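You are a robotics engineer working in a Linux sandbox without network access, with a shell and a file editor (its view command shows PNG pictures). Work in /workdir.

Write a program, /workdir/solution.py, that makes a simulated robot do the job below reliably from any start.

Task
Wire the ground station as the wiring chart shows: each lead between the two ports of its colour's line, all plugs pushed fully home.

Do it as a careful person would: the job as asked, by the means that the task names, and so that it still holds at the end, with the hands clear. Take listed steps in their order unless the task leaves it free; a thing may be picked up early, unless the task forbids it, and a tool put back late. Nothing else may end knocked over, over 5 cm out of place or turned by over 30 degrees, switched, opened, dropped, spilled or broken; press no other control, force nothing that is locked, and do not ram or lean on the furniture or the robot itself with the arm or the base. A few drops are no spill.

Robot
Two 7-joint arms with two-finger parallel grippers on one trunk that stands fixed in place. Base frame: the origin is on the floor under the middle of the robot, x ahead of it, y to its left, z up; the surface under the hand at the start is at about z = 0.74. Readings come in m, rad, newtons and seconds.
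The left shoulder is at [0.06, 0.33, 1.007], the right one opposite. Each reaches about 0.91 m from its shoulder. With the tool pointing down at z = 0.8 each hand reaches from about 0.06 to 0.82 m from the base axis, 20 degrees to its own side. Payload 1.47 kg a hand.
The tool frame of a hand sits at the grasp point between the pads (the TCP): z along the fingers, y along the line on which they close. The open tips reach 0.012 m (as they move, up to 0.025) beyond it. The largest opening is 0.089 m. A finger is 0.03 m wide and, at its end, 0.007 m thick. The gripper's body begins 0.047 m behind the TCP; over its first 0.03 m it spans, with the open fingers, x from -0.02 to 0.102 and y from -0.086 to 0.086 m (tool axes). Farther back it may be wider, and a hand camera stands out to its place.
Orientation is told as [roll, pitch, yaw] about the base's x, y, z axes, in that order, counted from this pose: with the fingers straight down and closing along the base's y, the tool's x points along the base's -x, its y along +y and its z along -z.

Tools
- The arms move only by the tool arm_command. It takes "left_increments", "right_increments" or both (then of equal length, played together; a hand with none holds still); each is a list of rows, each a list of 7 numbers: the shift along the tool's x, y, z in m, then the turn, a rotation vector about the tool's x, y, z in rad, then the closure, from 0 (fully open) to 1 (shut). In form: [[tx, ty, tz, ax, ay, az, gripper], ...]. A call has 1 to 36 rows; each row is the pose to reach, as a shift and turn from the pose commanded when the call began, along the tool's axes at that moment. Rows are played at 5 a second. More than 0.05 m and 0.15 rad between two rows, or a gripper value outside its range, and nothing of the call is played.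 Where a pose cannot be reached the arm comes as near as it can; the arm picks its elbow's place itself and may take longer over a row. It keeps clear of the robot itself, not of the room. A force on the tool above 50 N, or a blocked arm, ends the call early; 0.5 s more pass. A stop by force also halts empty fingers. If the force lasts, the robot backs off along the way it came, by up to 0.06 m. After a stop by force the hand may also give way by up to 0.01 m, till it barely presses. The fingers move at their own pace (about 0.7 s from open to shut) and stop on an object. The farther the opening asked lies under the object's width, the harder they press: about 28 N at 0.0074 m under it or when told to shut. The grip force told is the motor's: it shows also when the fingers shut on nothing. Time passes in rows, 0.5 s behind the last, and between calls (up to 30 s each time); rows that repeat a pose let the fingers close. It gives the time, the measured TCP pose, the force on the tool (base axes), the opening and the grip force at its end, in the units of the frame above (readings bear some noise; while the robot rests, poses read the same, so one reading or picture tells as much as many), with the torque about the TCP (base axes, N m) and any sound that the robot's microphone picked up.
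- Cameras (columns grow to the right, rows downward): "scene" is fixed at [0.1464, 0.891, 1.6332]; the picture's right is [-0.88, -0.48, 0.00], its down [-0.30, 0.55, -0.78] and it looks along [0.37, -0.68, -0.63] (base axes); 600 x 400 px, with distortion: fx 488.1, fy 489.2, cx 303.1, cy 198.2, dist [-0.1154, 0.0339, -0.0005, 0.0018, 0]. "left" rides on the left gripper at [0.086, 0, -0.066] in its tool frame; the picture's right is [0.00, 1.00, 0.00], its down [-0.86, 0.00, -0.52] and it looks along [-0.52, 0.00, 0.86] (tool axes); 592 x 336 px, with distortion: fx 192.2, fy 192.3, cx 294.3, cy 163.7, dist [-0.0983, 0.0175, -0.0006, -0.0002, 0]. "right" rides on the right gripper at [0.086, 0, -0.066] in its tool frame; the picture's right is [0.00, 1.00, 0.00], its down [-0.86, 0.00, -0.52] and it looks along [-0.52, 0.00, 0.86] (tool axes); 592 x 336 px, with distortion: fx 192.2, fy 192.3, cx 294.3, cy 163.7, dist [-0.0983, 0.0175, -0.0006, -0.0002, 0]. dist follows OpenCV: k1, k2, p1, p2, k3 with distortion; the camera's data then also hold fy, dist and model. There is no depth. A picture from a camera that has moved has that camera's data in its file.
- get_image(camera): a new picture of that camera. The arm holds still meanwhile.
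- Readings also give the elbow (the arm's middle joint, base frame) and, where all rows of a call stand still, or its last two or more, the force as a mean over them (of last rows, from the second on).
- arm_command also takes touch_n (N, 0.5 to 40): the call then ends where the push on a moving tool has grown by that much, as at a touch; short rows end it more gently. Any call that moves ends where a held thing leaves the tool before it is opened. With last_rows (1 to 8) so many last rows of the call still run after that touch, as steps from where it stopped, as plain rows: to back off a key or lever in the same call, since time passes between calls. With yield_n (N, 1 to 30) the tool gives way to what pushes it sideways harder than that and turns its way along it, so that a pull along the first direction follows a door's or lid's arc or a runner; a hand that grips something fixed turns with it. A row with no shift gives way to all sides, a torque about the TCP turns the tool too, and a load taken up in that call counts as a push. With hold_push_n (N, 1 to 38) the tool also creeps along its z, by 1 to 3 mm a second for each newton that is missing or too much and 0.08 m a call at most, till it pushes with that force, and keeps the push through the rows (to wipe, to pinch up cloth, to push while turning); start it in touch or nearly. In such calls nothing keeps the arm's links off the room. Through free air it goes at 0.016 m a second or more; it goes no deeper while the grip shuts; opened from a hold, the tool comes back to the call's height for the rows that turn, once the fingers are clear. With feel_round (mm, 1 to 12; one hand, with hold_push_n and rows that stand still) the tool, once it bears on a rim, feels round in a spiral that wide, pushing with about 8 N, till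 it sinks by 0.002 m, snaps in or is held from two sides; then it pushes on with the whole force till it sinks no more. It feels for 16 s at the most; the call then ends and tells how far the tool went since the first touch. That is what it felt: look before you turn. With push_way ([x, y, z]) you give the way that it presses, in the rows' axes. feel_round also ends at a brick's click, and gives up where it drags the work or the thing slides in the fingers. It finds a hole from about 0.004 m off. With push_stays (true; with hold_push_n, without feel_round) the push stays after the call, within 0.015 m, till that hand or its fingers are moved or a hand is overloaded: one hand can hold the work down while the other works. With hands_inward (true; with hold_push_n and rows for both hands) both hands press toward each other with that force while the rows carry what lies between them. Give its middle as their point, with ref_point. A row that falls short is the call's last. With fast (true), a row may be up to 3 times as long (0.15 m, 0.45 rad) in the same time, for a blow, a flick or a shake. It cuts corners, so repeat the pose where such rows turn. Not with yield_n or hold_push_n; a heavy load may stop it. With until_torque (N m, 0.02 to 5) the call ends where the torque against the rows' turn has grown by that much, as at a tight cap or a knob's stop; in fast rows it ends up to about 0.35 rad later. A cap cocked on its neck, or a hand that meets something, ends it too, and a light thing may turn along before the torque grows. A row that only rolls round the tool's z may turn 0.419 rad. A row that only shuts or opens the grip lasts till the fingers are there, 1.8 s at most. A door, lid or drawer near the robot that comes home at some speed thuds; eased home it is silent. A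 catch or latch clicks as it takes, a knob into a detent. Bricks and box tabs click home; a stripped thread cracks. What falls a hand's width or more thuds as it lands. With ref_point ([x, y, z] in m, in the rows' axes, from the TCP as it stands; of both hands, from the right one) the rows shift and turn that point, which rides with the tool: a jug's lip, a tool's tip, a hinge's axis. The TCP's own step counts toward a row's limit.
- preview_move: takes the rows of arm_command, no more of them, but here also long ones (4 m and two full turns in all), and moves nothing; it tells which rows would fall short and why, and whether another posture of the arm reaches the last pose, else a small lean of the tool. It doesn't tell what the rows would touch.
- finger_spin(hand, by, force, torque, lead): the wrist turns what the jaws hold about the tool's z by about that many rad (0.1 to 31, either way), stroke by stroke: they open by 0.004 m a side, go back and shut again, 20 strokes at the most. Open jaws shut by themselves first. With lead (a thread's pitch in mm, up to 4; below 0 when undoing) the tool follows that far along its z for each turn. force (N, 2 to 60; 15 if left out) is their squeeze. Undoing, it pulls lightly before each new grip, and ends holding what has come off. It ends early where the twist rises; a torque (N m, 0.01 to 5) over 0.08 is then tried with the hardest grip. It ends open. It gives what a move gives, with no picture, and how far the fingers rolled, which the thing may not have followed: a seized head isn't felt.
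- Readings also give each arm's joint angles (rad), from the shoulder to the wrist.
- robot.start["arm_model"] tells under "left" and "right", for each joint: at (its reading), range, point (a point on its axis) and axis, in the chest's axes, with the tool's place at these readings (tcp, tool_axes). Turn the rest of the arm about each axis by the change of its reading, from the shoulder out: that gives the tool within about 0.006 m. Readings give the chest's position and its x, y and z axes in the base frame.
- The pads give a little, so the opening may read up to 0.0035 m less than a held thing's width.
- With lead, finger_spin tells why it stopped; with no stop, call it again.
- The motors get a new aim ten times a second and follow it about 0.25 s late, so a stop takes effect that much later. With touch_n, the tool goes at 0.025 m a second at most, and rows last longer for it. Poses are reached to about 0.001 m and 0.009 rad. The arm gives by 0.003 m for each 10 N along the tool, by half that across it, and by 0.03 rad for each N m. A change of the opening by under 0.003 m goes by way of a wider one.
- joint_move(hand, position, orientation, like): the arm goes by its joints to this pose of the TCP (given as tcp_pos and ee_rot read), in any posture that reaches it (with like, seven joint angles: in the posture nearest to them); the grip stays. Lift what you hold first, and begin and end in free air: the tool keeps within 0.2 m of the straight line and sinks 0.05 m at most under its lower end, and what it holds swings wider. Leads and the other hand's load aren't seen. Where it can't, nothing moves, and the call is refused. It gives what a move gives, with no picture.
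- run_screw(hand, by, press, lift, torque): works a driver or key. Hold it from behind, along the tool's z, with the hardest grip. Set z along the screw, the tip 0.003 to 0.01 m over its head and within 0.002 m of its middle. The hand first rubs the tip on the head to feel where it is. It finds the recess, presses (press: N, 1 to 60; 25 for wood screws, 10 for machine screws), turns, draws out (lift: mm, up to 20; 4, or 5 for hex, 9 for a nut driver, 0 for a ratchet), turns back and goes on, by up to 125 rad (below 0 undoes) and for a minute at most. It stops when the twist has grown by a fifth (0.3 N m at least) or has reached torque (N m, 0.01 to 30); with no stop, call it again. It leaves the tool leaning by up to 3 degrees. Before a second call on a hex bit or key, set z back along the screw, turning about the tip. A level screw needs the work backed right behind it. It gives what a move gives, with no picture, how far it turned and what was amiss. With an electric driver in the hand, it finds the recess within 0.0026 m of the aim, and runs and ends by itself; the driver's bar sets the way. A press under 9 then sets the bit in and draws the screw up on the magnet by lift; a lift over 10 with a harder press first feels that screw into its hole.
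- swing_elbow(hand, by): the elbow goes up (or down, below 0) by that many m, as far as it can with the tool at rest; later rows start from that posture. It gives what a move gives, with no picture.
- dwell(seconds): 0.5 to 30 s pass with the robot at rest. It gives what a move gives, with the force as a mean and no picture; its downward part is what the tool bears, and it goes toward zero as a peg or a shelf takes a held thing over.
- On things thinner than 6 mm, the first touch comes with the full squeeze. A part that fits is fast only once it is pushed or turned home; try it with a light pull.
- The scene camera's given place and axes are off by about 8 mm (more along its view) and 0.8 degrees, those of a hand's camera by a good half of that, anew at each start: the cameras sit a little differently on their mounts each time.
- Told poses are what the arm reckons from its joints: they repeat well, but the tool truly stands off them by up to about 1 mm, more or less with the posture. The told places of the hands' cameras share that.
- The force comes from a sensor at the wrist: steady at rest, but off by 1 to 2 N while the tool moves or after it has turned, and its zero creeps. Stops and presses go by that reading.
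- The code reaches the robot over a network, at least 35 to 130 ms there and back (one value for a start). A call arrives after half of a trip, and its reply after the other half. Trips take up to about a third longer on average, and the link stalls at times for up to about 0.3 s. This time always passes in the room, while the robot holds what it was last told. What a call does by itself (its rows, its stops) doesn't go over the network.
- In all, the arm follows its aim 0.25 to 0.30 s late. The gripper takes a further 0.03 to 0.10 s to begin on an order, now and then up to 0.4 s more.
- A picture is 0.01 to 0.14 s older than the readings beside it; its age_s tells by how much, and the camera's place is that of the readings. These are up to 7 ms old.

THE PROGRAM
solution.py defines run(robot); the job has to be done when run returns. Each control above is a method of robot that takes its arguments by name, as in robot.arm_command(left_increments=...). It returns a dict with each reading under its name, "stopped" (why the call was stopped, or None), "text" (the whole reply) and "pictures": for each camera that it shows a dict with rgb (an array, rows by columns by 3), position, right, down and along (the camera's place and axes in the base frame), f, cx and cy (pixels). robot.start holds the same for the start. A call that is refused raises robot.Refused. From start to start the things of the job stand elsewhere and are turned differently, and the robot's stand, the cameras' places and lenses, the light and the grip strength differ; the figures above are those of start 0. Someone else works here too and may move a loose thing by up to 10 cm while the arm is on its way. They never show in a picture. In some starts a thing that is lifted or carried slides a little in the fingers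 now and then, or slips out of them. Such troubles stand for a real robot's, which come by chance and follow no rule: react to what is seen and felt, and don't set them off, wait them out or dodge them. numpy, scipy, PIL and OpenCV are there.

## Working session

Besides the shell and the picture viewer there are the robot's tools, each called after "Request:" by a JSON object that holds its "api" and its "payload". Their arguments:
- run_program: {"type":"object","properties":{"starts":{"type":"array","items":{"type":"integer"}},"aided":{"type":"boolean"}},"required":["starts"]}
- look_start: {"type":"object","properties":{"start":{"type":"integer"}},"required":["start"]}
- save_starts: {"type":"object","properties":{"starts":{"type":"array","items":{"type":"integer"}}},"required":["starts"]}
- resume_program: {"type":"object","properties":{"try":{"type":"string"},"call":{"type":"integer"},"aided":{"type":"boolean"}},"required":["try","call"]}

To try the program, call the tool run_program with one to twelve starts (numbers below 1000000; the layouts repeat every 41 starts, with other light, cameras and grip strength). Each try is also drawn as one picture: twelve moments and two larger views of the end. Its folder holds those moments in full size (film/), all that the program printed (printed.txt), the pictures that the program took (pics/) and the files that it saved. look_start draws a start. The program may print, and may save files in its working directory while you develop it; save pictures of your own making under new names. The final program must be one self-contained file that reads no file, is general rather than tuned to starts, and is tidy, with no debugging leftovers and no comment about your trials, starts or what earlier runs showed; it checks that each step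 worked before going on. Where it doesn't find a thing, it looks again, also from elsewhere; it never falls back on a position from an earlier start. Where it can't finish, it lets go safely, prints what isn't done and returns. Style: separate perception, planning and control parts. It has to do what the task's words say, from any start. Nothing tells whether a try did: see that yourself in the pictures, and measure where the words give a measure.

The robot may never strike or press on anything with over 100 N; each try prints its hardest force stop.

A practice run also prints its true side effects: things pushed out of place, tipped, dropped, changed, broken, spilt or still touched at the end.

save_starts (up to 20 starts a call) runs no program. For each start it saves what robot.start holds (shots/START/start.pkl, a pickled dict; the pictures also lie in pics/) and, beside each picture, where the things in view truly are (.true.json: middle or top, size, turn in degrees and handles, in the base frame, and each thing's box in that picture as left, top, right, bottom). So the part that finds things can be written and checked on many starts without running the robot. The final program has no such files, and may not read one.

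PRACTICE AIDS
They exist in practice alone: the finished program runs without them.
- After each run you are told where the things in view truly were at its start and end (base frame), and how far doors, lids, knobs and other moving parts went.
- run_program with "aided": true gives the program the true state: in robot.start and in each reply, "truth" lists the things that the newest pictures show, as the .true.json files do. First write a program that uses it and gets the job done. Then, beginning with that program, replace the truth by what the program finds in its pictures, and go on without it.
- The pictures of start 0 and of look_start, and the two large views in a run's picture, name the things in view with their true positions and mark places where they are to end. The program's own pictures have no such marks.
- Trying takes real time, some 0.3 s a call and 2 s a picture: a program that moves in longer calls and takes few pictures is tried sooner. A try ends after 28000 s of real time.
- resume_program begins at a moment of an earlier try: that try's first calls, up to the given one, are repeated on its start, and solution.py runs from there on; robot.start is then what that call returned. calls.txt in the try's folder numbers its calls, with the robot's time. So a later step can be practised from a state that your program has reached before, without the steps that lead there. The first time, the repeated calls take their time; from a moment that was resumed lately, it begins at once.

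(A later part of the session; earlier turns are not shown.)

View /workdir/v/a.png

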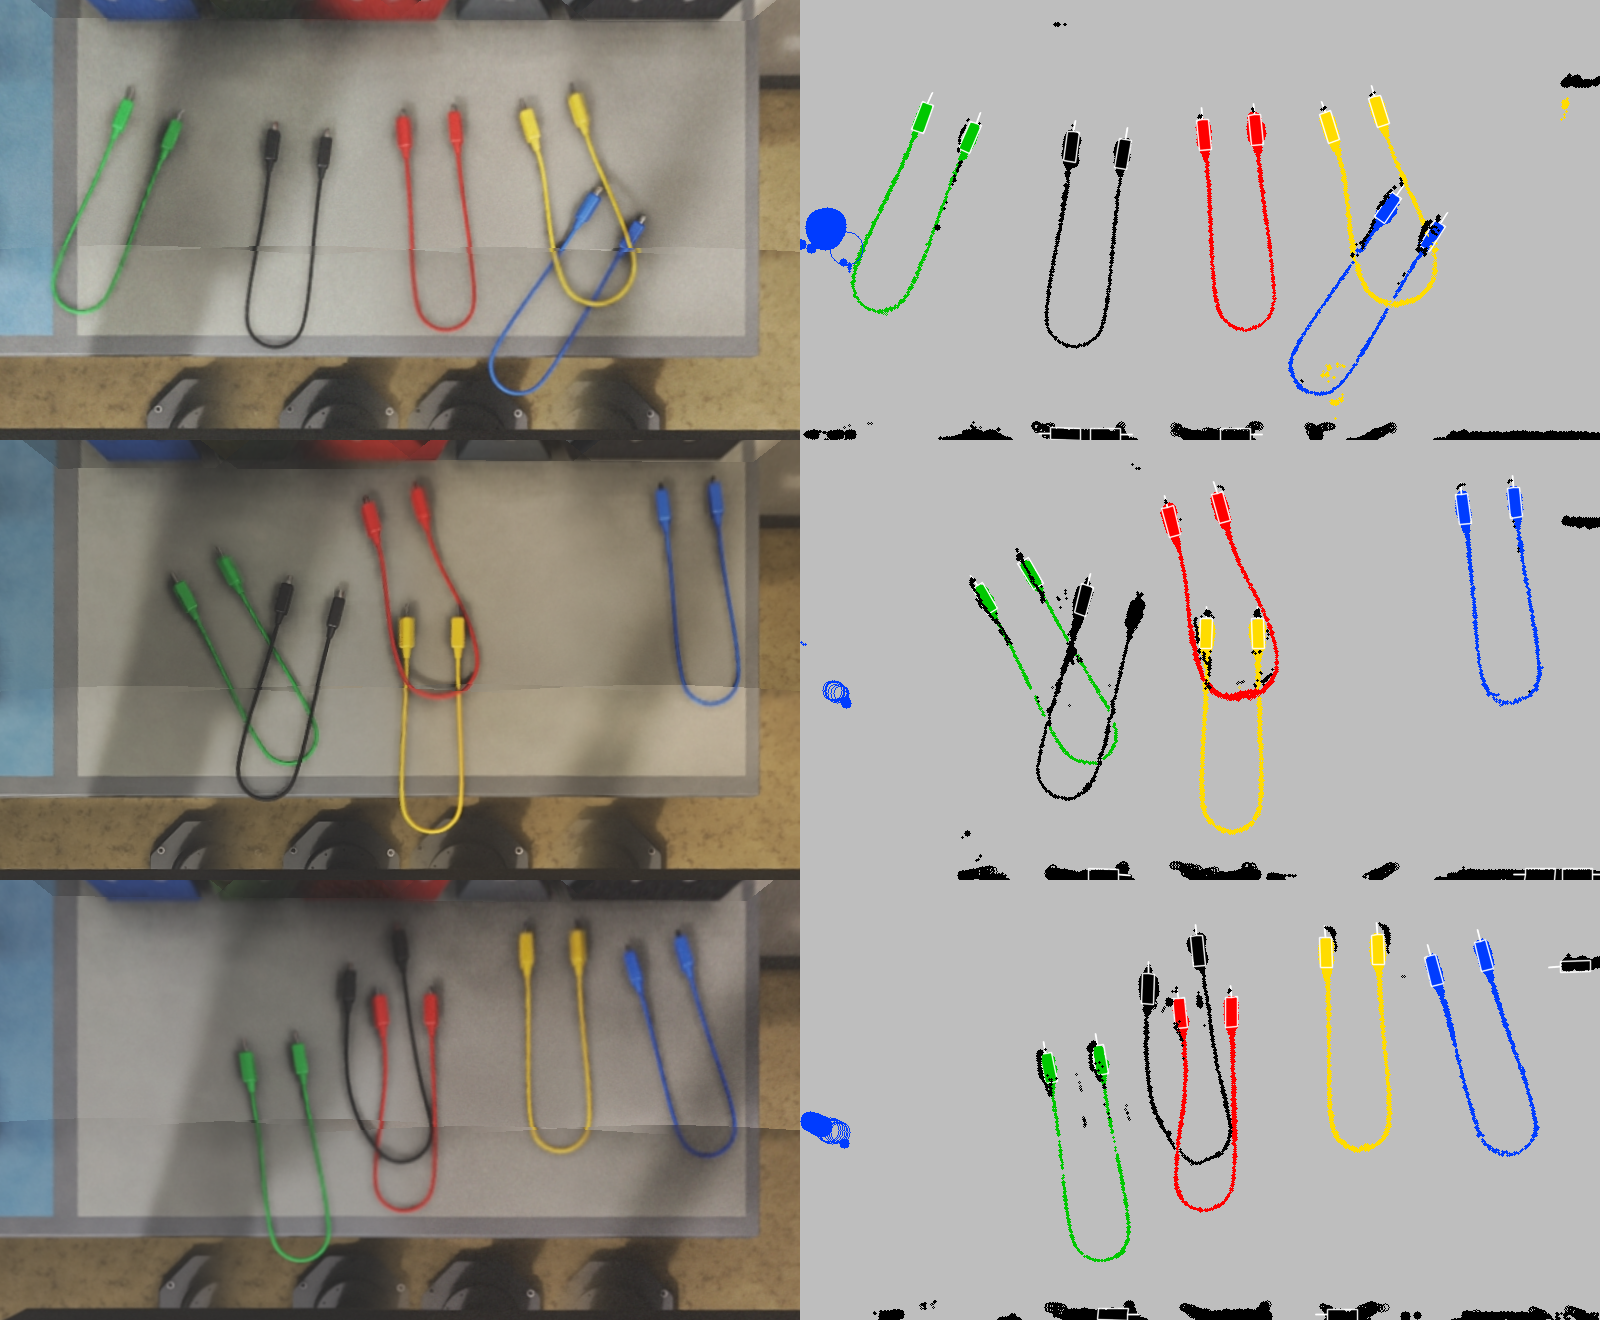

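```bash
cd /workdir && ls -la . src runs && cat src/00_head.py src/10_geometry.py
```

```text
.:
total 156
drwxr-xr-x  8 agent agent  4096 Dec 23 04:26 .
drwxr-xr-x 22 root  root   4096 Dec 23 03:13 ..
-rwxr-xr-x  1 agent agent   363 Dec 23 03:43 build.sh
-rw-r--r--  1 agent agent   470 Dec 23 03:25 cal_17_left.pkl
-rw-r--r--  1 agent agent   446 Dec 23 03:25 cal_17_right.pkl
-rw-r--r--  1 agent agent   545 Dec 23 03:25 cal_3_left.pkl
-rw-r--r--  1 agent agent   470 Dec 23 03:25 cal_3_right.pkl
-rw-r--r--  1 agent agent   521 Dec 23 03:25 cal_4_left.pkl
-rw-r--r--  1 agent agent   593 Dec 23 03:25 cal_4_right.pkl
-rw-r--r--  1 agent agent   661 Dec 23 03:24 dev.py
-rw-r--r--  1 agent agent  1887 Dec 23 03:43 devwrap.py
-rw-r--r--  1 agent agent  5298 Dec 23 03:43 exp1.py
-rw-r--r--  1 agent agent  4112 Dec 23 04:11 exp2.py
-rw-r--r--  1 agent agent  2439 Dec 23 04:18 exp3.py
-rw-r--r--  1 agent agent  1547 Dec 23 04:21 exp4.py
-rw-r--r--  1 agent agent  2524 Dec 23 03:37 lib0.py
-rw-r--r--  1 agent agent   785 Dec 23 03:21 mont.py
-rw-r--r--  1 agent agent   950 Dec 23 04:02 ov.py
drwxr-xr-x  2 agent agent  4096 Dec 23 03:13 pics
drwxr-xr-x 26 agent agent  4096 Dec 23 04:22 runs
-rw-r--r--  1 agent agent  3218 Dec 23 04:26 scenes.py
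drwxr-xr-x 22 agent agent  4096 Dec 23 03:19 shots
-rw-r--r--  1 agent agent 21723 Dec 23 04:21 solution.py
drwxr-xr-x  2 agent agent  4096 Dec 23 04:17 src
drwxr-xr-x  3 agent agent  4096 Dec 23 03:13 start0
-rw-r--r--  1 agent agent   856 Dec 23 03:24 t1.py
-rw-r--r--  1 agent agent  3617 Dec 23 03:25 t2.py
-rw-r--r--  1 agent agent  1500 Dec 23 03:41 t3.py
-rw-r--r--  1 agent agent   913 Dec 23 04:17 t4.py
-rw-r--r--  1 agent agent  1254 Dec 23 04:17 t5.py
-rw-r--r--  1 agent agent   545 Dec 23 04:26 t6.py
drwxr-xr-x  2 agent agent  4096 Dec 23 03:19 v

runs:
total 104
drwxr-xr-x 26 agent agent 4096 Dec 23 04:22 .
drwxr-xr-x  8 agent agent 4096 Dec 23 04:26 ..
drwxr-xr-x  4 agent agent 4096 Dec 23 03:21 002_start4
drwxr-xr-x  4 agent agent 4096 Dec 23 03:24 003_start17
drwxr-xr-x  4 agent agent 4096 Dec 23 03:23 003_start3
drwxr-xr-x  4 agent agent 4096 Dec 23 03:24 003_start4
drwxr-xr-x  4 agent agent 4096 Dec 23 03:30 004_start4
drwxr-xr-x  4 agent agent 4096 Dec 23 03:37 005_start4
drwxr-xr-x  4 agent agent 4096 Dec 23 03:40 006_start17
drwxr-xr-x  4 agent agent 4096 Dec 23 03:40 006_start4
drwxr-xr-x  4 agent agent 4096 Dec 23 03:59 007_start11
drwxr-xr-x  4 agent agent 4096 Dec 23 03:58 007_start2
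drwxr-xr-x  4 agent agent 4096 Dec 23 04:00 007_start3
drwxr-xr-x  4 agent agent 4096 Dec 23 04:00 007_start4
drwxr-xr-x  4 agent agent 4096 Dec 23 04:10 008_start4
drwxr-xr-x  4 agent agent 4096 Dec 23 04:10 008_start45
drwxr-xr-x  4 agent agent 4096 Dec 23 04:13 009_start4
drwxr-xr-x  4 agent agent 4096 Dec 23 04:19 010_start0
drwxr-xr-x  4 agent agent 4096 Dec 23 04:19 010_start1
drwxr-xr-x  4 agent agent 4096 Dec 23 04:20 010_start10
drwxr-xr-x  4 agent agent 4096 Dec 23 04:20 010_start14
drwxr-xr-x  4 agent agent 4096 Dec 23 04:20 010_start16
drwxr-xr-x  4 agent agent 4096 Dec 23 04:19 010_start5
drwxr-xr-x  4 agent agent 4096 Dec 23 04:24 011_start0
drwxr-xr-x  4 agent agent 4096 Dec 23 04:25 011_start1
drwxr-xr-x  4 agent agent 4096 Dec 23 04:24 011_start5

src:
total 52
drwxr-xr-x 2 agent agent 4096 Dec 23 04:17 .
drwxr-xr-x 8 agent agent 4096 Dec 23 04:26 ..
-rw-r--r-- 1 agent agent 1425 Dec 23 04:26 00_head.py
-rw-r--r-- 1 agent agent 4933 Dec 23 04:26 10_geometry.py
-rw-r--r-- 1 agent agent 5306 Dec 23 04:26 20_ports.py
-rw-r--r-- 1 agent agent 1885 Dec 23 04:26 25_chart.py
-rw-r--r-- 1 agent agent 9431 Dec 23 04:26 30_leads.py
-rw-r--r-- 1 agent agent 4645 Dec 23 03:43 50_arms.py
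"""Wires the ground station: reads the chart, then plugs each lead into the ports of its colour.

Once the ports are found, all places are told in the station's frame: its origin lies on the table
under the middle of the row of ports, x points into the ports, y to the left and z up.
"""

from collections import Counter
from dataclasses import dataclass, field
from itertools import combinations, permutations, product

import cv2
import numpy as np
from scipy.optimize import least_squares
from scipy.signal import find_peaks
from scipy.sparse.csgraph import dijkstra
from scipy.spatial import cKDTree
from scipy.spatial.transform import Rotation

# The equipment, in metres.
TOLD_TABLE = 0.74
MAT_DEPTH, MAT_HALF_WIDTH = 0.33, 0.33
PORT_COUNT, PORT_HEIGHT = 10, 0.034
RING_RADIUS, HOLE_RADIUS = 0.008, 0.0038
DEVICE_HEIGHT = 0.17
CHART_DISTANCE = 0.24
BODY_LENGTH, BODY_WIDTH = 0.030, 0.012
CABLE_LENGTH, CABLE_RADIUS = 0.37, 0.002
COLOURS = ("red", "yellow", "green", "blue", "black")
HUES = {"red": -0.02, "yellow": 0.98, "green": 2.34, "blue": -2.41}
PIN_LENGTH = {"red": 0.010, "blue": 0.010, "black": 0.010, "yellow": 0.014, "green": 0.014}

# The robot.
HANDS = ("left", "right")
SIDE = {"left": 1.0, "right": -1.0}
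OTHER = {"left": "right", "right": "left"}
SHOULDER = np.array([0.06, 0.33, 1.007])
FULL_OPENING, WORK_OPENING = 0.0888, 0.023
FINGER_REACH, FINGER_HALF_WIDTH, FINGER_THICKNESS = 0.0255, 0.015, 0.007
# ============================================================================ geometry

AHEAD, LEFT, UP = np.eye(3)
FINGERS_DOWN = np.diag([-1.0, 1.0, -1.0])


def length(vectors):
    return np.linalg.norm(vectors, axis=-1)


def unit(vectors):
    return vectors / np.maximum(length(vectors), 1e-12)[..., None]


def wrapped(angle):
    return (angle + np.pi) % (2 * np.pi) - np.pi


def heading(yaw):
    return np.array([np.cos(yaw), np.sin(yaw), 0.0])


def bearing(vector):
    return np.arctan2(vector[1], vector[0])


def attitude(angles):
    """The axes, as columns, of something turned by [yaw, tilt, roll]; tilt raises its front."""
    return Rotation.from_euler("ZYX", np.asarray(angles) * [1, -1, 1]).as_matrix()


def pose(position, yaw=0.0, tilt=0.0, roll=0.0):
    """A pose. A tool's fingers point down and, by tilt, ahead along yaw."""
    return np.array([*position, yaw, tilt, roll], float)


def tool_axes(tool):
    return attitude(tool[..., 3:]) @ FINGERS_DOWN


def shifted(tool, shift):
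    return tool + np.r_[shift, 0, 0, 0]


def at_height(tool, height):
    return shifted(tool, (height - tool[2]) * UP)


def pose_carrying(offset, point, yaw, tilt):
    """The tool pose that brings the point at offset (tool axes) to point."""
    tool = pose(point, yaw, tilt)
    return shifted(tool, -tool_axes(tool) @ offset)


def distances(points, others):
    """How far each point lies from the nearest of the others."""
    return cKDTree(others).query(points)[0] if len(others) else np.full(np.shape(points)[:-1], np.inf)


def resampled(line, count):
    """So many points, evenly spaced along a line through the given ones."""
    run = np.r_[0, np.cumsum(length(np.diff(line, axis=0)))]
    return np.column_stack([np.interp(np.linspace(0, run[-1], count), run, axis) for axis in np.transpose(line)])


def main_direction(points):
    return np.linalg.svd(points - points.mean(0), full_matrices=False)[2][0]


class Frame:
    """A level frame, given by its origin and yaw in the robot's base frame."""

    def __init__(self, origin=(0, 0, 0), yaw=0.0):
        self.origin, self.yaw, self.axes = np.array(origin, float), yaw, attitude([yaw, 0, 0])

    def to_base(self, points):
        return self.origin + np.asarray(points) @ self.axes.T

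    def from_base(self, points):
        return (np.asarray(points) - self.origin) @ self.axes


class View:
    """A hand camera's picture; mount is the camera's offset (shift, turn) from its told place."""

    def __init__(self, picture, tool, frame, mount):
        self.rgb = np.asarray(picture["rgb"], np.float32)
        self.tool = tool
        self.focal = np.array([picture["f"], picture.get("fy", picture["f"])])
        self.centre = np.array([picture["cx"], picture["cy"]])
        self.dist = np.array(picture.get("dist", np.zeros(5)), float)
        axes = np.column_stack([picture["right"], picture["down"], picture["along"]])
        self.told_axes = frame.axes.T @ Rotation.from_matrix(axes).as_matrix()
        self.told_position = frame.from_base(picture["position"])
        self.remount(mount)

    def remount(self, mount):
        self.position = self.told_position + self.told_axes @ mount[:3]
        self.axes = self.told_axes @ Rotation.from_rotvec(mount[3:]).as_matrix()

    def _distorted(self, flat):
        k1, k2, p1, p2, k3 = self.dist
        x, y = flat[..., 0], flat[..., 1]
        r2 = x * x + y * y
        gain = 1 + r2 * (k1 + r2 * (k2 + r2 * k3))
        return np.stack([x * gain + 2 * p1 * x * y + p2 * (r2 + 2 * x * x),
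                         y * gain + p1 * (r2 + 2 * y * y) + 2 * p2 * x * y], -1)

    def project(self, points):
        local = (np.asarray(points) - self.position) @ self.axes
        flat = np.clip(local[..., :2] / np.maximum(local[..., 2:], 1e-6), -3, 3)
        return self._distorted(flat) * self.focal + self.centre

    def rays(self, pixels):
        seen = (np.asarray(pixels, float) - self.centre) / self.focal
        flat = seen.copy()
        for _ in range(20):
            flat += 0.9 * (seen - self._distorted(flat))
        return unit(np.concatenate([flat, np.ones_like(flat[..., :1])], -1) @ self.axes.T)

    def on_level(self, pixels, height):
        rays = self.rays(pixels)
        return self.position + rays * (height - self.position[2]) / np.minimum(rays[..., 2:], -1e-3)

    def pixel_size(self, points):
        return (points - self.position) @ self.axes[:, 2] / self.focal[0]

    def inside(self, pixels):
        return ((pixels >= 0) & (pixels <= np.array(self.rgb.shape[1::-1]) - 1)).all(-1)


def sample(image, pixels, outside=0.0):
    """The values of an image at an array of pixels, which has at least two axes besides the last."""
    table = pixels.reshape(len(pixels), -1, 2).astype(np.float32)
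    values = cv2.remap(image, table, None, cv2.INTER_LINEAR, borderValue=[outside] * 4)
    return values.reshape(pixels.shape[:-1] + image.shape[2:])
```

```bash
cd /workdir && cat src/20_ports.py src/25_chart.py src/30_leads.py
```

```text
# ============================================================================ perception: ports


def ring_template(step):
    ticks = np.arange(-round(0.011 / step), round(0.011 / step) + 1) * step
    radius = np.hypot(*np.meshgrid(ticks, ticks))
    ring = ((radius > HOLE_RADIUS) & (radius < RING_RADIUS)).astype(np.float32)
    return cv2.GaussianBlur(ring, (0, 0), 0.0009 / step)


def ring_near(view, point):
    """The pixel of the ring's middle near point, seen on an upright plane; None if there is no ring."""
    step, slack = 0.00025, 16
    template = ring_template(step)
    ticks = np.arange(-(len(template) // 2) - slack, len(template) // 2 + slack + 1) * step
    across, up = np.meshgrid(ticks, ticks)
    pixels = view.project(point + across[..., None] * LEFT + up[..., None] * UP)
    if not view.inside(pixels).all():
        return None
    score = cv2.matchTemplate(sample(view.rgb.min(2), pixels), template, cv2.TM_CCOEFF_NORMED)
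    row, column = np.unravel_index(score.argmax(), score.shape)
    if score[row, column] < 0.85 or min(row, column) == 0 or max(row, column) == 2 * slack:
        return None

    def summit(before, at, after):
        return 0.5 * (before - after) / min(before - 2 * at + after, -1e-9)

    return view.project(point + (column - slack + summit(*score[row, column - 1:column + 2])) * step * LEFT
                        + (row - slack + summit(*score[row - 1:row + 2, column])) * step * UP)


def find_rings(view):
    """Rough places, in the base frame, of the white port rings that face the view."""
    step, level = 0.001, TOLD_TABLE + PORT_HEIGHT
    template = ring_template(step)
    half = len(template) // 2
    whiteness = view.rgb.min(2)
    found = []
    for distance in np.arange(0.1, 0.55, 0.012):
        y, z = np.meshgrid(np.arange(-0.85 * distance, 0.85 * distance, step), level + np.arange(-18, 19) * step)
        pixels = view.project(view.position * [1, 1, 0] + np.stack([np.full_like(y, distance), y, z], -1))
        score = cv2.matchTemplate(sample(whiteness, pixels), template, cv2.TM_CCOEFF_NORMED)
        whole = cv2.erode(view.inside(pixels).astype(np.uint8), np.ones(template.shape, np.uint8))
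        peaks = (score > 0.85) & (score == cv2.dilate(score, np.ones((9, 9), np.uint8)))
        for row, column in np.argwhere(peaks & (whole[half:-half, half:-half] > 0)):
            found.append((score[row, column], pixels[row + half, column + half]))
    kept = []
    for _, pixel in sorted(found, key=lambda item: -item[0]):
        if all(length(pixel - other) > 5 for other in kept):
            kept.append(pixel)
    return [view.on_level(pixel, level) for pixel in kept]


def ring_row(places, least):
    """The rings that were sighted at least so often, as a row from left to right."""
    if not places:
        return np.empty((0, 3))
    places = np.array(sorted(places, key=lambda place: -place[1]))
    places = places[np.abs(places[:, 0] - np.sort(places[:, 0])[len(places) // 2]) < 0.04]
    groups = np.split(places, np.nonzero(-np.diff(places[:, 1]) > 0.016)[0] + 1)
    return np.array([np.median(group, 0) for group in groups if len(group) >= least]).reshape(-1, 3)


def adjust_bundle(sightings, ports):
    """Fits both cameras' mounts and the ports to sightings: (hand, view, {port number: rough place})."""

    def unpacked(values):
        return dict(zip(HANDS, values[:12].reshape(2, 6))), values[12:].reshape(-1, 3)

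    def misfit(values):
        mounts, row = unpacked(values)
        line = np.polyval(np.polyfit(row[:, 1], row[:, 0], 1), row[:, 1])
        errors = [values[:12] * 25, (row[:, 0] - line) * 1000, (row[:, 2] - row[:, 2].mean()) * 1000]
        for hand, view, pixels in measured:
            view.remount(mounts[hand])
            errors.append((view.project(row[list(pixels)]) - np.reshape(list(pixels.values()), (-1, 2))).ravel())
        return np.concatenate(errors)

    measured = []
    for hand, view, places in sightings:
        pixels = {number: ring_near(view, place) for number, place in places.items()}
        measured.append((hand, view, {number: pixel for number, pixel in pixels.items() if pixel is not None}))
    values = least_squares(misfit, np.r_[np.zeros(12), ports.ravel()], x_scale=0.001, loss="soft_l1",
                           f_scale=0.4, max_nfev=40).x
    return *unpacked(values), np.median(np.abs(misfit(values)))


def measure_ports(rings):
    """The cameras' mounts and the ports, from (hand, view, rough ring places) of many views; or None."""
    ports = ring_row([place for _, _, places in rings for place in places], 2)
    if len(ports) != PORT_COUNT:
        return None
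    sightings = [(hand, view, {number: place for place in places for number, port in enumerate(ports)
                               if length((place - port) * [0.4, 1, 1]) < 0.016}) for hand, view, places in rings]
    _, ports, _ = adjust_bundle(sightings, ports)
    mounts, ports, error = adjust_bundle([(hand, view, dict(enumerate(ports))) for hand, view, _ in rings], ports)
    print("bundle error", error)  #DEV
    return (mounts, ports) if error < 0.3 else None


def station_frame(ports):
    middle = (ports[0] + ports[-1]) / 2
    return Frame([*middle[:2], np.median(ports[:, 2]) - PORT_HEIGHT], bearing(ports[0] - ports[-1]) - np.pi / 2)
# ============================================================================ perception: chart


def hue_and_saturation(rgb):
    red, green, blue = np.moveaxis(rgb, -1, 0)
    a, b = red - (green + blue) / 2, 0.866 * (green - blue)
    return np.arctan2(b, a), np.hypot(a, b) / np.maximum(rgb.max(-1), 1e-3)


def ink_colour(shade):
    """The colour of a line, from its shade relative to the paper."""
    hue, saturation = hue_and_saturation(shade)
    if saturation * shade.max() < 0.2 * (1 - shade.min()):
        return "black"
    return min(HUES, key=lambda colour: abs(wrapped(hue - HUES[colour])))


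def chart_readings(view, ports):
    """The ports' colours, once for each level cut through the chart that crosses all ten lines."""
    step = 0.001
    y, z = np.meshgrid(np.arange(0.4, -0.4, -step), np.arange(0.08, 0.30, step))
    pixels = view.project(np.stack([np.full_like(y, CHART_DISTANCE), y, z], -1))
    sheet = cv2.GaussianBlur(sample(view.rgb, pixels), (0, 0), sigmaX=0.8, sigmaY=2.0)
    shade = sheet / np.maximum(cv2.morphologyEx(sheet, cv2.MORPH_CLOSE, np.ones((1, 19), np.uint8)), 1)
    readings = []
    for row in shade:
        lines, _ = find_peaks(1 - row.min(1), height=0.13, prominence=0.1, distance=9)
        colours = [ink_colour(row[line]) for line in lines]
        for first in range(len(lines) - PORT_COUNT + 1):
            span = slice(first, first + PORT_COUNT)
            if (all(colours[span].count(colour) == 2 for colour in COLOURS)
                    and np.corrcoef(lines[span], ports[:, 1])[0, 1] < -0.9995):
                readings.append(tuple(colours[span]))
    return readings


def agreed_wiring(readings):
    """The reading that nearly all cuts agree on, or None."""
    for wiring, count in Counter(readings).most_common(1):
        if count >= max(10, 0.8 * len(readings)):
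            return wiring
    return None
# ============================================================================ perception: leads

GRIPPER_OUTLINE = np.array([(x, side * y, z) for side in (1, -1) for x, y, z in (
    (0.017, 0.024, 0.028), (0.017, 0.043, -0.014), (0.022, 0.066, -0.045), (0.022, 0.06, -0.075))])


@dataclass
class Plug:
    """A loose plug: the pose of its body's middle, heading toward the pin."""
    pose: np.ndarray
    likeness: float

    def along(self, distance):
        return self.pose[:3] + np.multiply.outer(distance, attitude(self.pose[3:])[:, 0])


class Sight:
    """What one view shows of the leads. Its maps hold NaN where it cannot tell."""

    def __init__(self, view):
        self.view = view
        rows, columns = view.rgb.shape[:2]
        coarse = np.stack(np.meshgrid(np.arange(1.5, columns, 4), np.arange(1.5, rows, 4)), -1)
        table = cv2.resize(view.on_level(coarse, 0.0), (columns, rows))
        gripper = view.project(view.tool[:3] + GRIPPER_OUTLINE @ tool_axes(view.tool).T)
        usable = ((table[..., 0] < -0.002) & (length(table - view.position) < 0.42)).astype(np.uint8)
        usable = cv2.fillConvexPoly(usable, cv2.convexHull(gripper.astype(np.int32)), 0) > 0
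        mat = usable & (table[..., 0] > -MAT_DEPTH) & (np.abs(table[..., 1]) < MAT_HALF_WIDTH)
        strengths = self._strengths(np.median(view.rgb[mat], 0) if mat.any() else view.rgb.mean((0, 1)))
        self.strength, self.inwardness = {}, {}
        for colour, strength in strengths.items():
            covered = np.any([strengths[other] > 0.5 for other in HUES if other != colour], 0) & (strength < 0.5)
            self.strength[colour] = np.where(usable, strength, np.nan)
            self.inwardness[colour] = np.where(usable & ~covered, self._inwardness(strength), np.nan)

    def _strengths(self, white):
        """For each colour, how clearly each pixel shows something narrow of that colour."""
        view = self.view
        span = int(view.focal[0] * 0.03 / view.position[2]) | 1
        kernel = np.ones((span, span), np.uint8)
        shade = cv2.GaussianBlur(view.rgb, (0, 0), 0.6) / white
        hue, saturation = hue_and_saturation(shade + 0.05)
        strengths = {}
        for colour, middle in HUES.items():
            strength = saturation * np.clip((0.62 - np.abs(wrapped(hue - middle))) / 0.3, 0, 1)
            strengths[colour] = (strength - cv2.morphologyEx(strength, cv2.MORPH_OPEN, kernel, iterations=2)) / 0.56
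        value = shade.mean(2)
        fingers = [[(FINGER_HALF_WIDTH, side * (WORK_OPENING / 2 + 0.006), z) for side in (1, -1)]
                   for z in np.linspace(-0.015, 0.005, 9)]
        black = np.median(sample(value, view.project(view.tool[:3] + fingers @ tool_axes(view.tool).T)))
        ground = cv2.morphologyEx(cv2.GaussianBlur(value, (0, 0), 1.5), cv2.MORPH_CLOSE, kernel)
        darkness = np.clip((ground - value) / np.maximum(ground - black, 0.15), 0, 1.15)
        strengths["black"] = darkness ** 2 * np.clip((0.25 - saturation) / 0.1, 0, 1)
        return strengths

    @staticmethod
    def _inwardness(strength):
        """How many pixels deep each pixel lies inside an outline; below zero outside."""
        inside = (cv2.resize(strength, None, fx=2, fy=2) > 0.5).astype(np.uint8)
        inward, outward = (cv2.distanceTransform(mask, cv2.DIST_L2, 5).clip(0.5, 60) for mask in (inside, 1 - inside))
        return cv2.resize(inward - outward, None, fx=0.5, fy=0.5, interpolation=cv2.INTER_AREA) / 2

    def strength_at(self, colour, points):
        return sample(self.strength[colour], self.view.project(points), np.nan)

    def inwardness_at(self, colour, points):
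        return sample(self.inwardness[colour], self.view.project(points), np.nan) * self.view.pixel_size(points)


def known_mean(values, axis=None):
    return np.nansum(values, axis) / np.maximum(np.isfinite(values).sum(axis), 1)


def find_beads(sights, colour):
    """Balls [x, y, z, radius] that fill what is seen of a colour; the other views give each its height."""
    heights = np.arange(-0.03, 0.047, 0.002)
    lying = np.abs(heights - 0.004) < 0.003
    found = [np.empty((0, 5))]
    for sight in sights:
        inwardness = np.nan_to_num(sight.inwardness[colour])
        ridge = (inwardness > 0.1) & (inwardness > cv2.dilate(inwardness, np.ones((3, 3), np.uint8)) - 0.4)
        if not ridge.any():
            continue
        points = sight.view.on_level(np.argwhere(ridge)[:, None, ::-1], heights[:, None])
        radii = inwardness[ridge][:, None] * sight.view.pixel_size(points)
        support = np.zeros_like(radii)
        for other in sights:
            if other is not sight:
                agreement = (other.inwardness_at(colour, points) + 0.0007) / (radii + 0.0007)
                nearness = np.minimum(sight.view.pixel_size(points) / other.view.pixel_size(points), 1) ** 2
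                support += np.nan_to_num(np.clip(agreement, -1.2, 1.1)) * nearness
        allowed = support > np.where(lying, -0.1, 0.5)
        score = np.where(allowed, support - 15 * np.abs(heights - radii), -np.inf)
        best = np.dstack([points, radii, score])[np.arange(len(score)), score.argmax(1)]
        found.append(best[allowed.any(1)])
    beads = np.concatenate(found)
    beads = beads[np.argsort(-beads[:, 4])]
    return beads[np.unique(np.round(beads[:, :3] / [0.0015, 0.0015, 0.02]), axis=0, return_index=True)[1], :4]


def body_edges():
    """Points on the edges of a plug's body, each with its edge's direction and its two faces' normals."""
    half = np.array([BODY_LENGTH, BODY_WIDTH, BODY_WIDTH]) / 2
    edges = []
    for axis, one, two in product(range(3), (1, -1), (1, -1)):
        direction, first, second = np.roll(np.eye(3), -axis, 0) * [[1], [one], [two]]
        for share in np.linspace(-0.8, 0.8, 6) if axis == 0 else (-0.65, 0, 0.65):
            edges.append([(first + second + share * direction) * half, direction, first, second])
    return np.transpose(edges, (1, 0, 2))


def outline_strengths(sight, colour, poses, reach):
    """The colour's strength so many pixels inside and outside the outlines of bodies at these poses."""
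    points, directions, first, second = body_edges()[:, None] @ np.swapaxes(attitude(poses[:, 3:]), 1, 2)
    points = points + poses[:, None, :3]
    rays = points - sight.view.position
    on_outline = (first * rays).sum(-1) * (second * rays).sum(-1) < 0
    outward = unit(np.cross(directions, rays))
    outward *= (np.sign((outward * (first + second)).sum(-1)) * sight.view.pixel_size(points))[..., None]
    return [np.where(on_outline, sight.strength_at(colour, points + step * outward), np.nan)
            for step in (0.3 - reach, 0.3 + reach)]


def fit_body(sights, colour, guess):
    """The pose of a plug's body whose outline has the most contrast in the views, by a narrowing search."""
    random = np.random.default_rng(0)
    middle, spread = guess, np.diag([0.003, 0.003, 0.002, 0.25, 0.08, 0.08]) ** 2
    for reach in np.linspace(2.4, 1.3, 12):
        poses = random.multivariate_normal(middle, spread, 160)
        sunk = BODY_WIDTH / 2 + np.abs(np.sin(poses[:, 4:])) @ [BODY_LENGTH / 2, BODY_WIDTH / 2] - poses[:, 2]
        score = -20 * np.maximum(sunk - 0.0005, 0) - 0.1 * np.abs(poses[:, 4:]).sum(1)
        for sight in sights:
            inside, outside = outline_strengths(sight, colour, poses, reach)
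            score += np.nansum(inside - outside, 1) / (24 * len(sights))
        best = poses[np.argsort(-score)[:24]]
        middle, spread = best.mean(0), 0.25 * spread + 0.75 * (best - middle).T @ (best - middle) / len(best)
    return middle


def fit_plug(sights, colour, guess):
    """The plug near a guessed pose; its back is the end that the cable leaves."""
    sights = [sight for sight in sights if np.isfinite(sight.strength_at(colour, guess[None, None, :3]))]
    sights = sorted(sights, key=lambda sight: length(sight.view.position - guess[:3]))[:3]
    if not sights:
        return Plug(guess, 0.0)
    plug = Plug(fit_body(sights, colour, guess), 0.0)
    ends = plug.along(np.outer([1, -1], np.linspace(0.021, 0.031, 6)))
    front, back = known_mean([sight.strength_at(colour, ends) for sight in sights], (0, 2))
    if front > back:
        plug.pose[3:] = wrapped(plug.pose[3:] * [1, -1, -1] + [np.pi, 0, 0])
    outlines = np.array([outline_strengths(sight, colour, plug.pose[None], 2.2) for sight in sights])
    plug.likeness = known_mean(np.minimum(outlines[:, 0], 1) - outlines[:, 1])
    return plug


def find_plugs(sights, colour, beads):
    """The loose plugs among the thick beads, the most convincing first."""
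    thick = beads[(beads[:, 3] > 0.0042) & (beads[:, 2] > -0.003), :3]
    plugs = []
    for _ in range(5):
        if len(thick) < 4:
            break
        crowd = thick[max(cKDTree(thick).query_ball_point(thick, 0.014), key=len)]
        guess = pose(crowd.mean(0), bearing(main_direction(crowd[:, :2])))
        plug = fit_plug(sights, colour, guess)
        print("   candidate", colour, len(crowd), plug.pose, round(plug.likeness, 2))  #DEV
        plugs.append(plug)
        thick = thick[distances(thick, np.r_[crowd, plug.along(np.linspace(-0.025, 0.015, 9))]) > 0.005]
    kept = []
    for plug in sorted(plugs, key=lambda plug: -plug.likeness):
        if plug.likeness > 0.35 and all(length(plug.pose[:3] - other.pose[:3]) > 0.01 for other in kept):
            kept.append(plug)
    return kept
```

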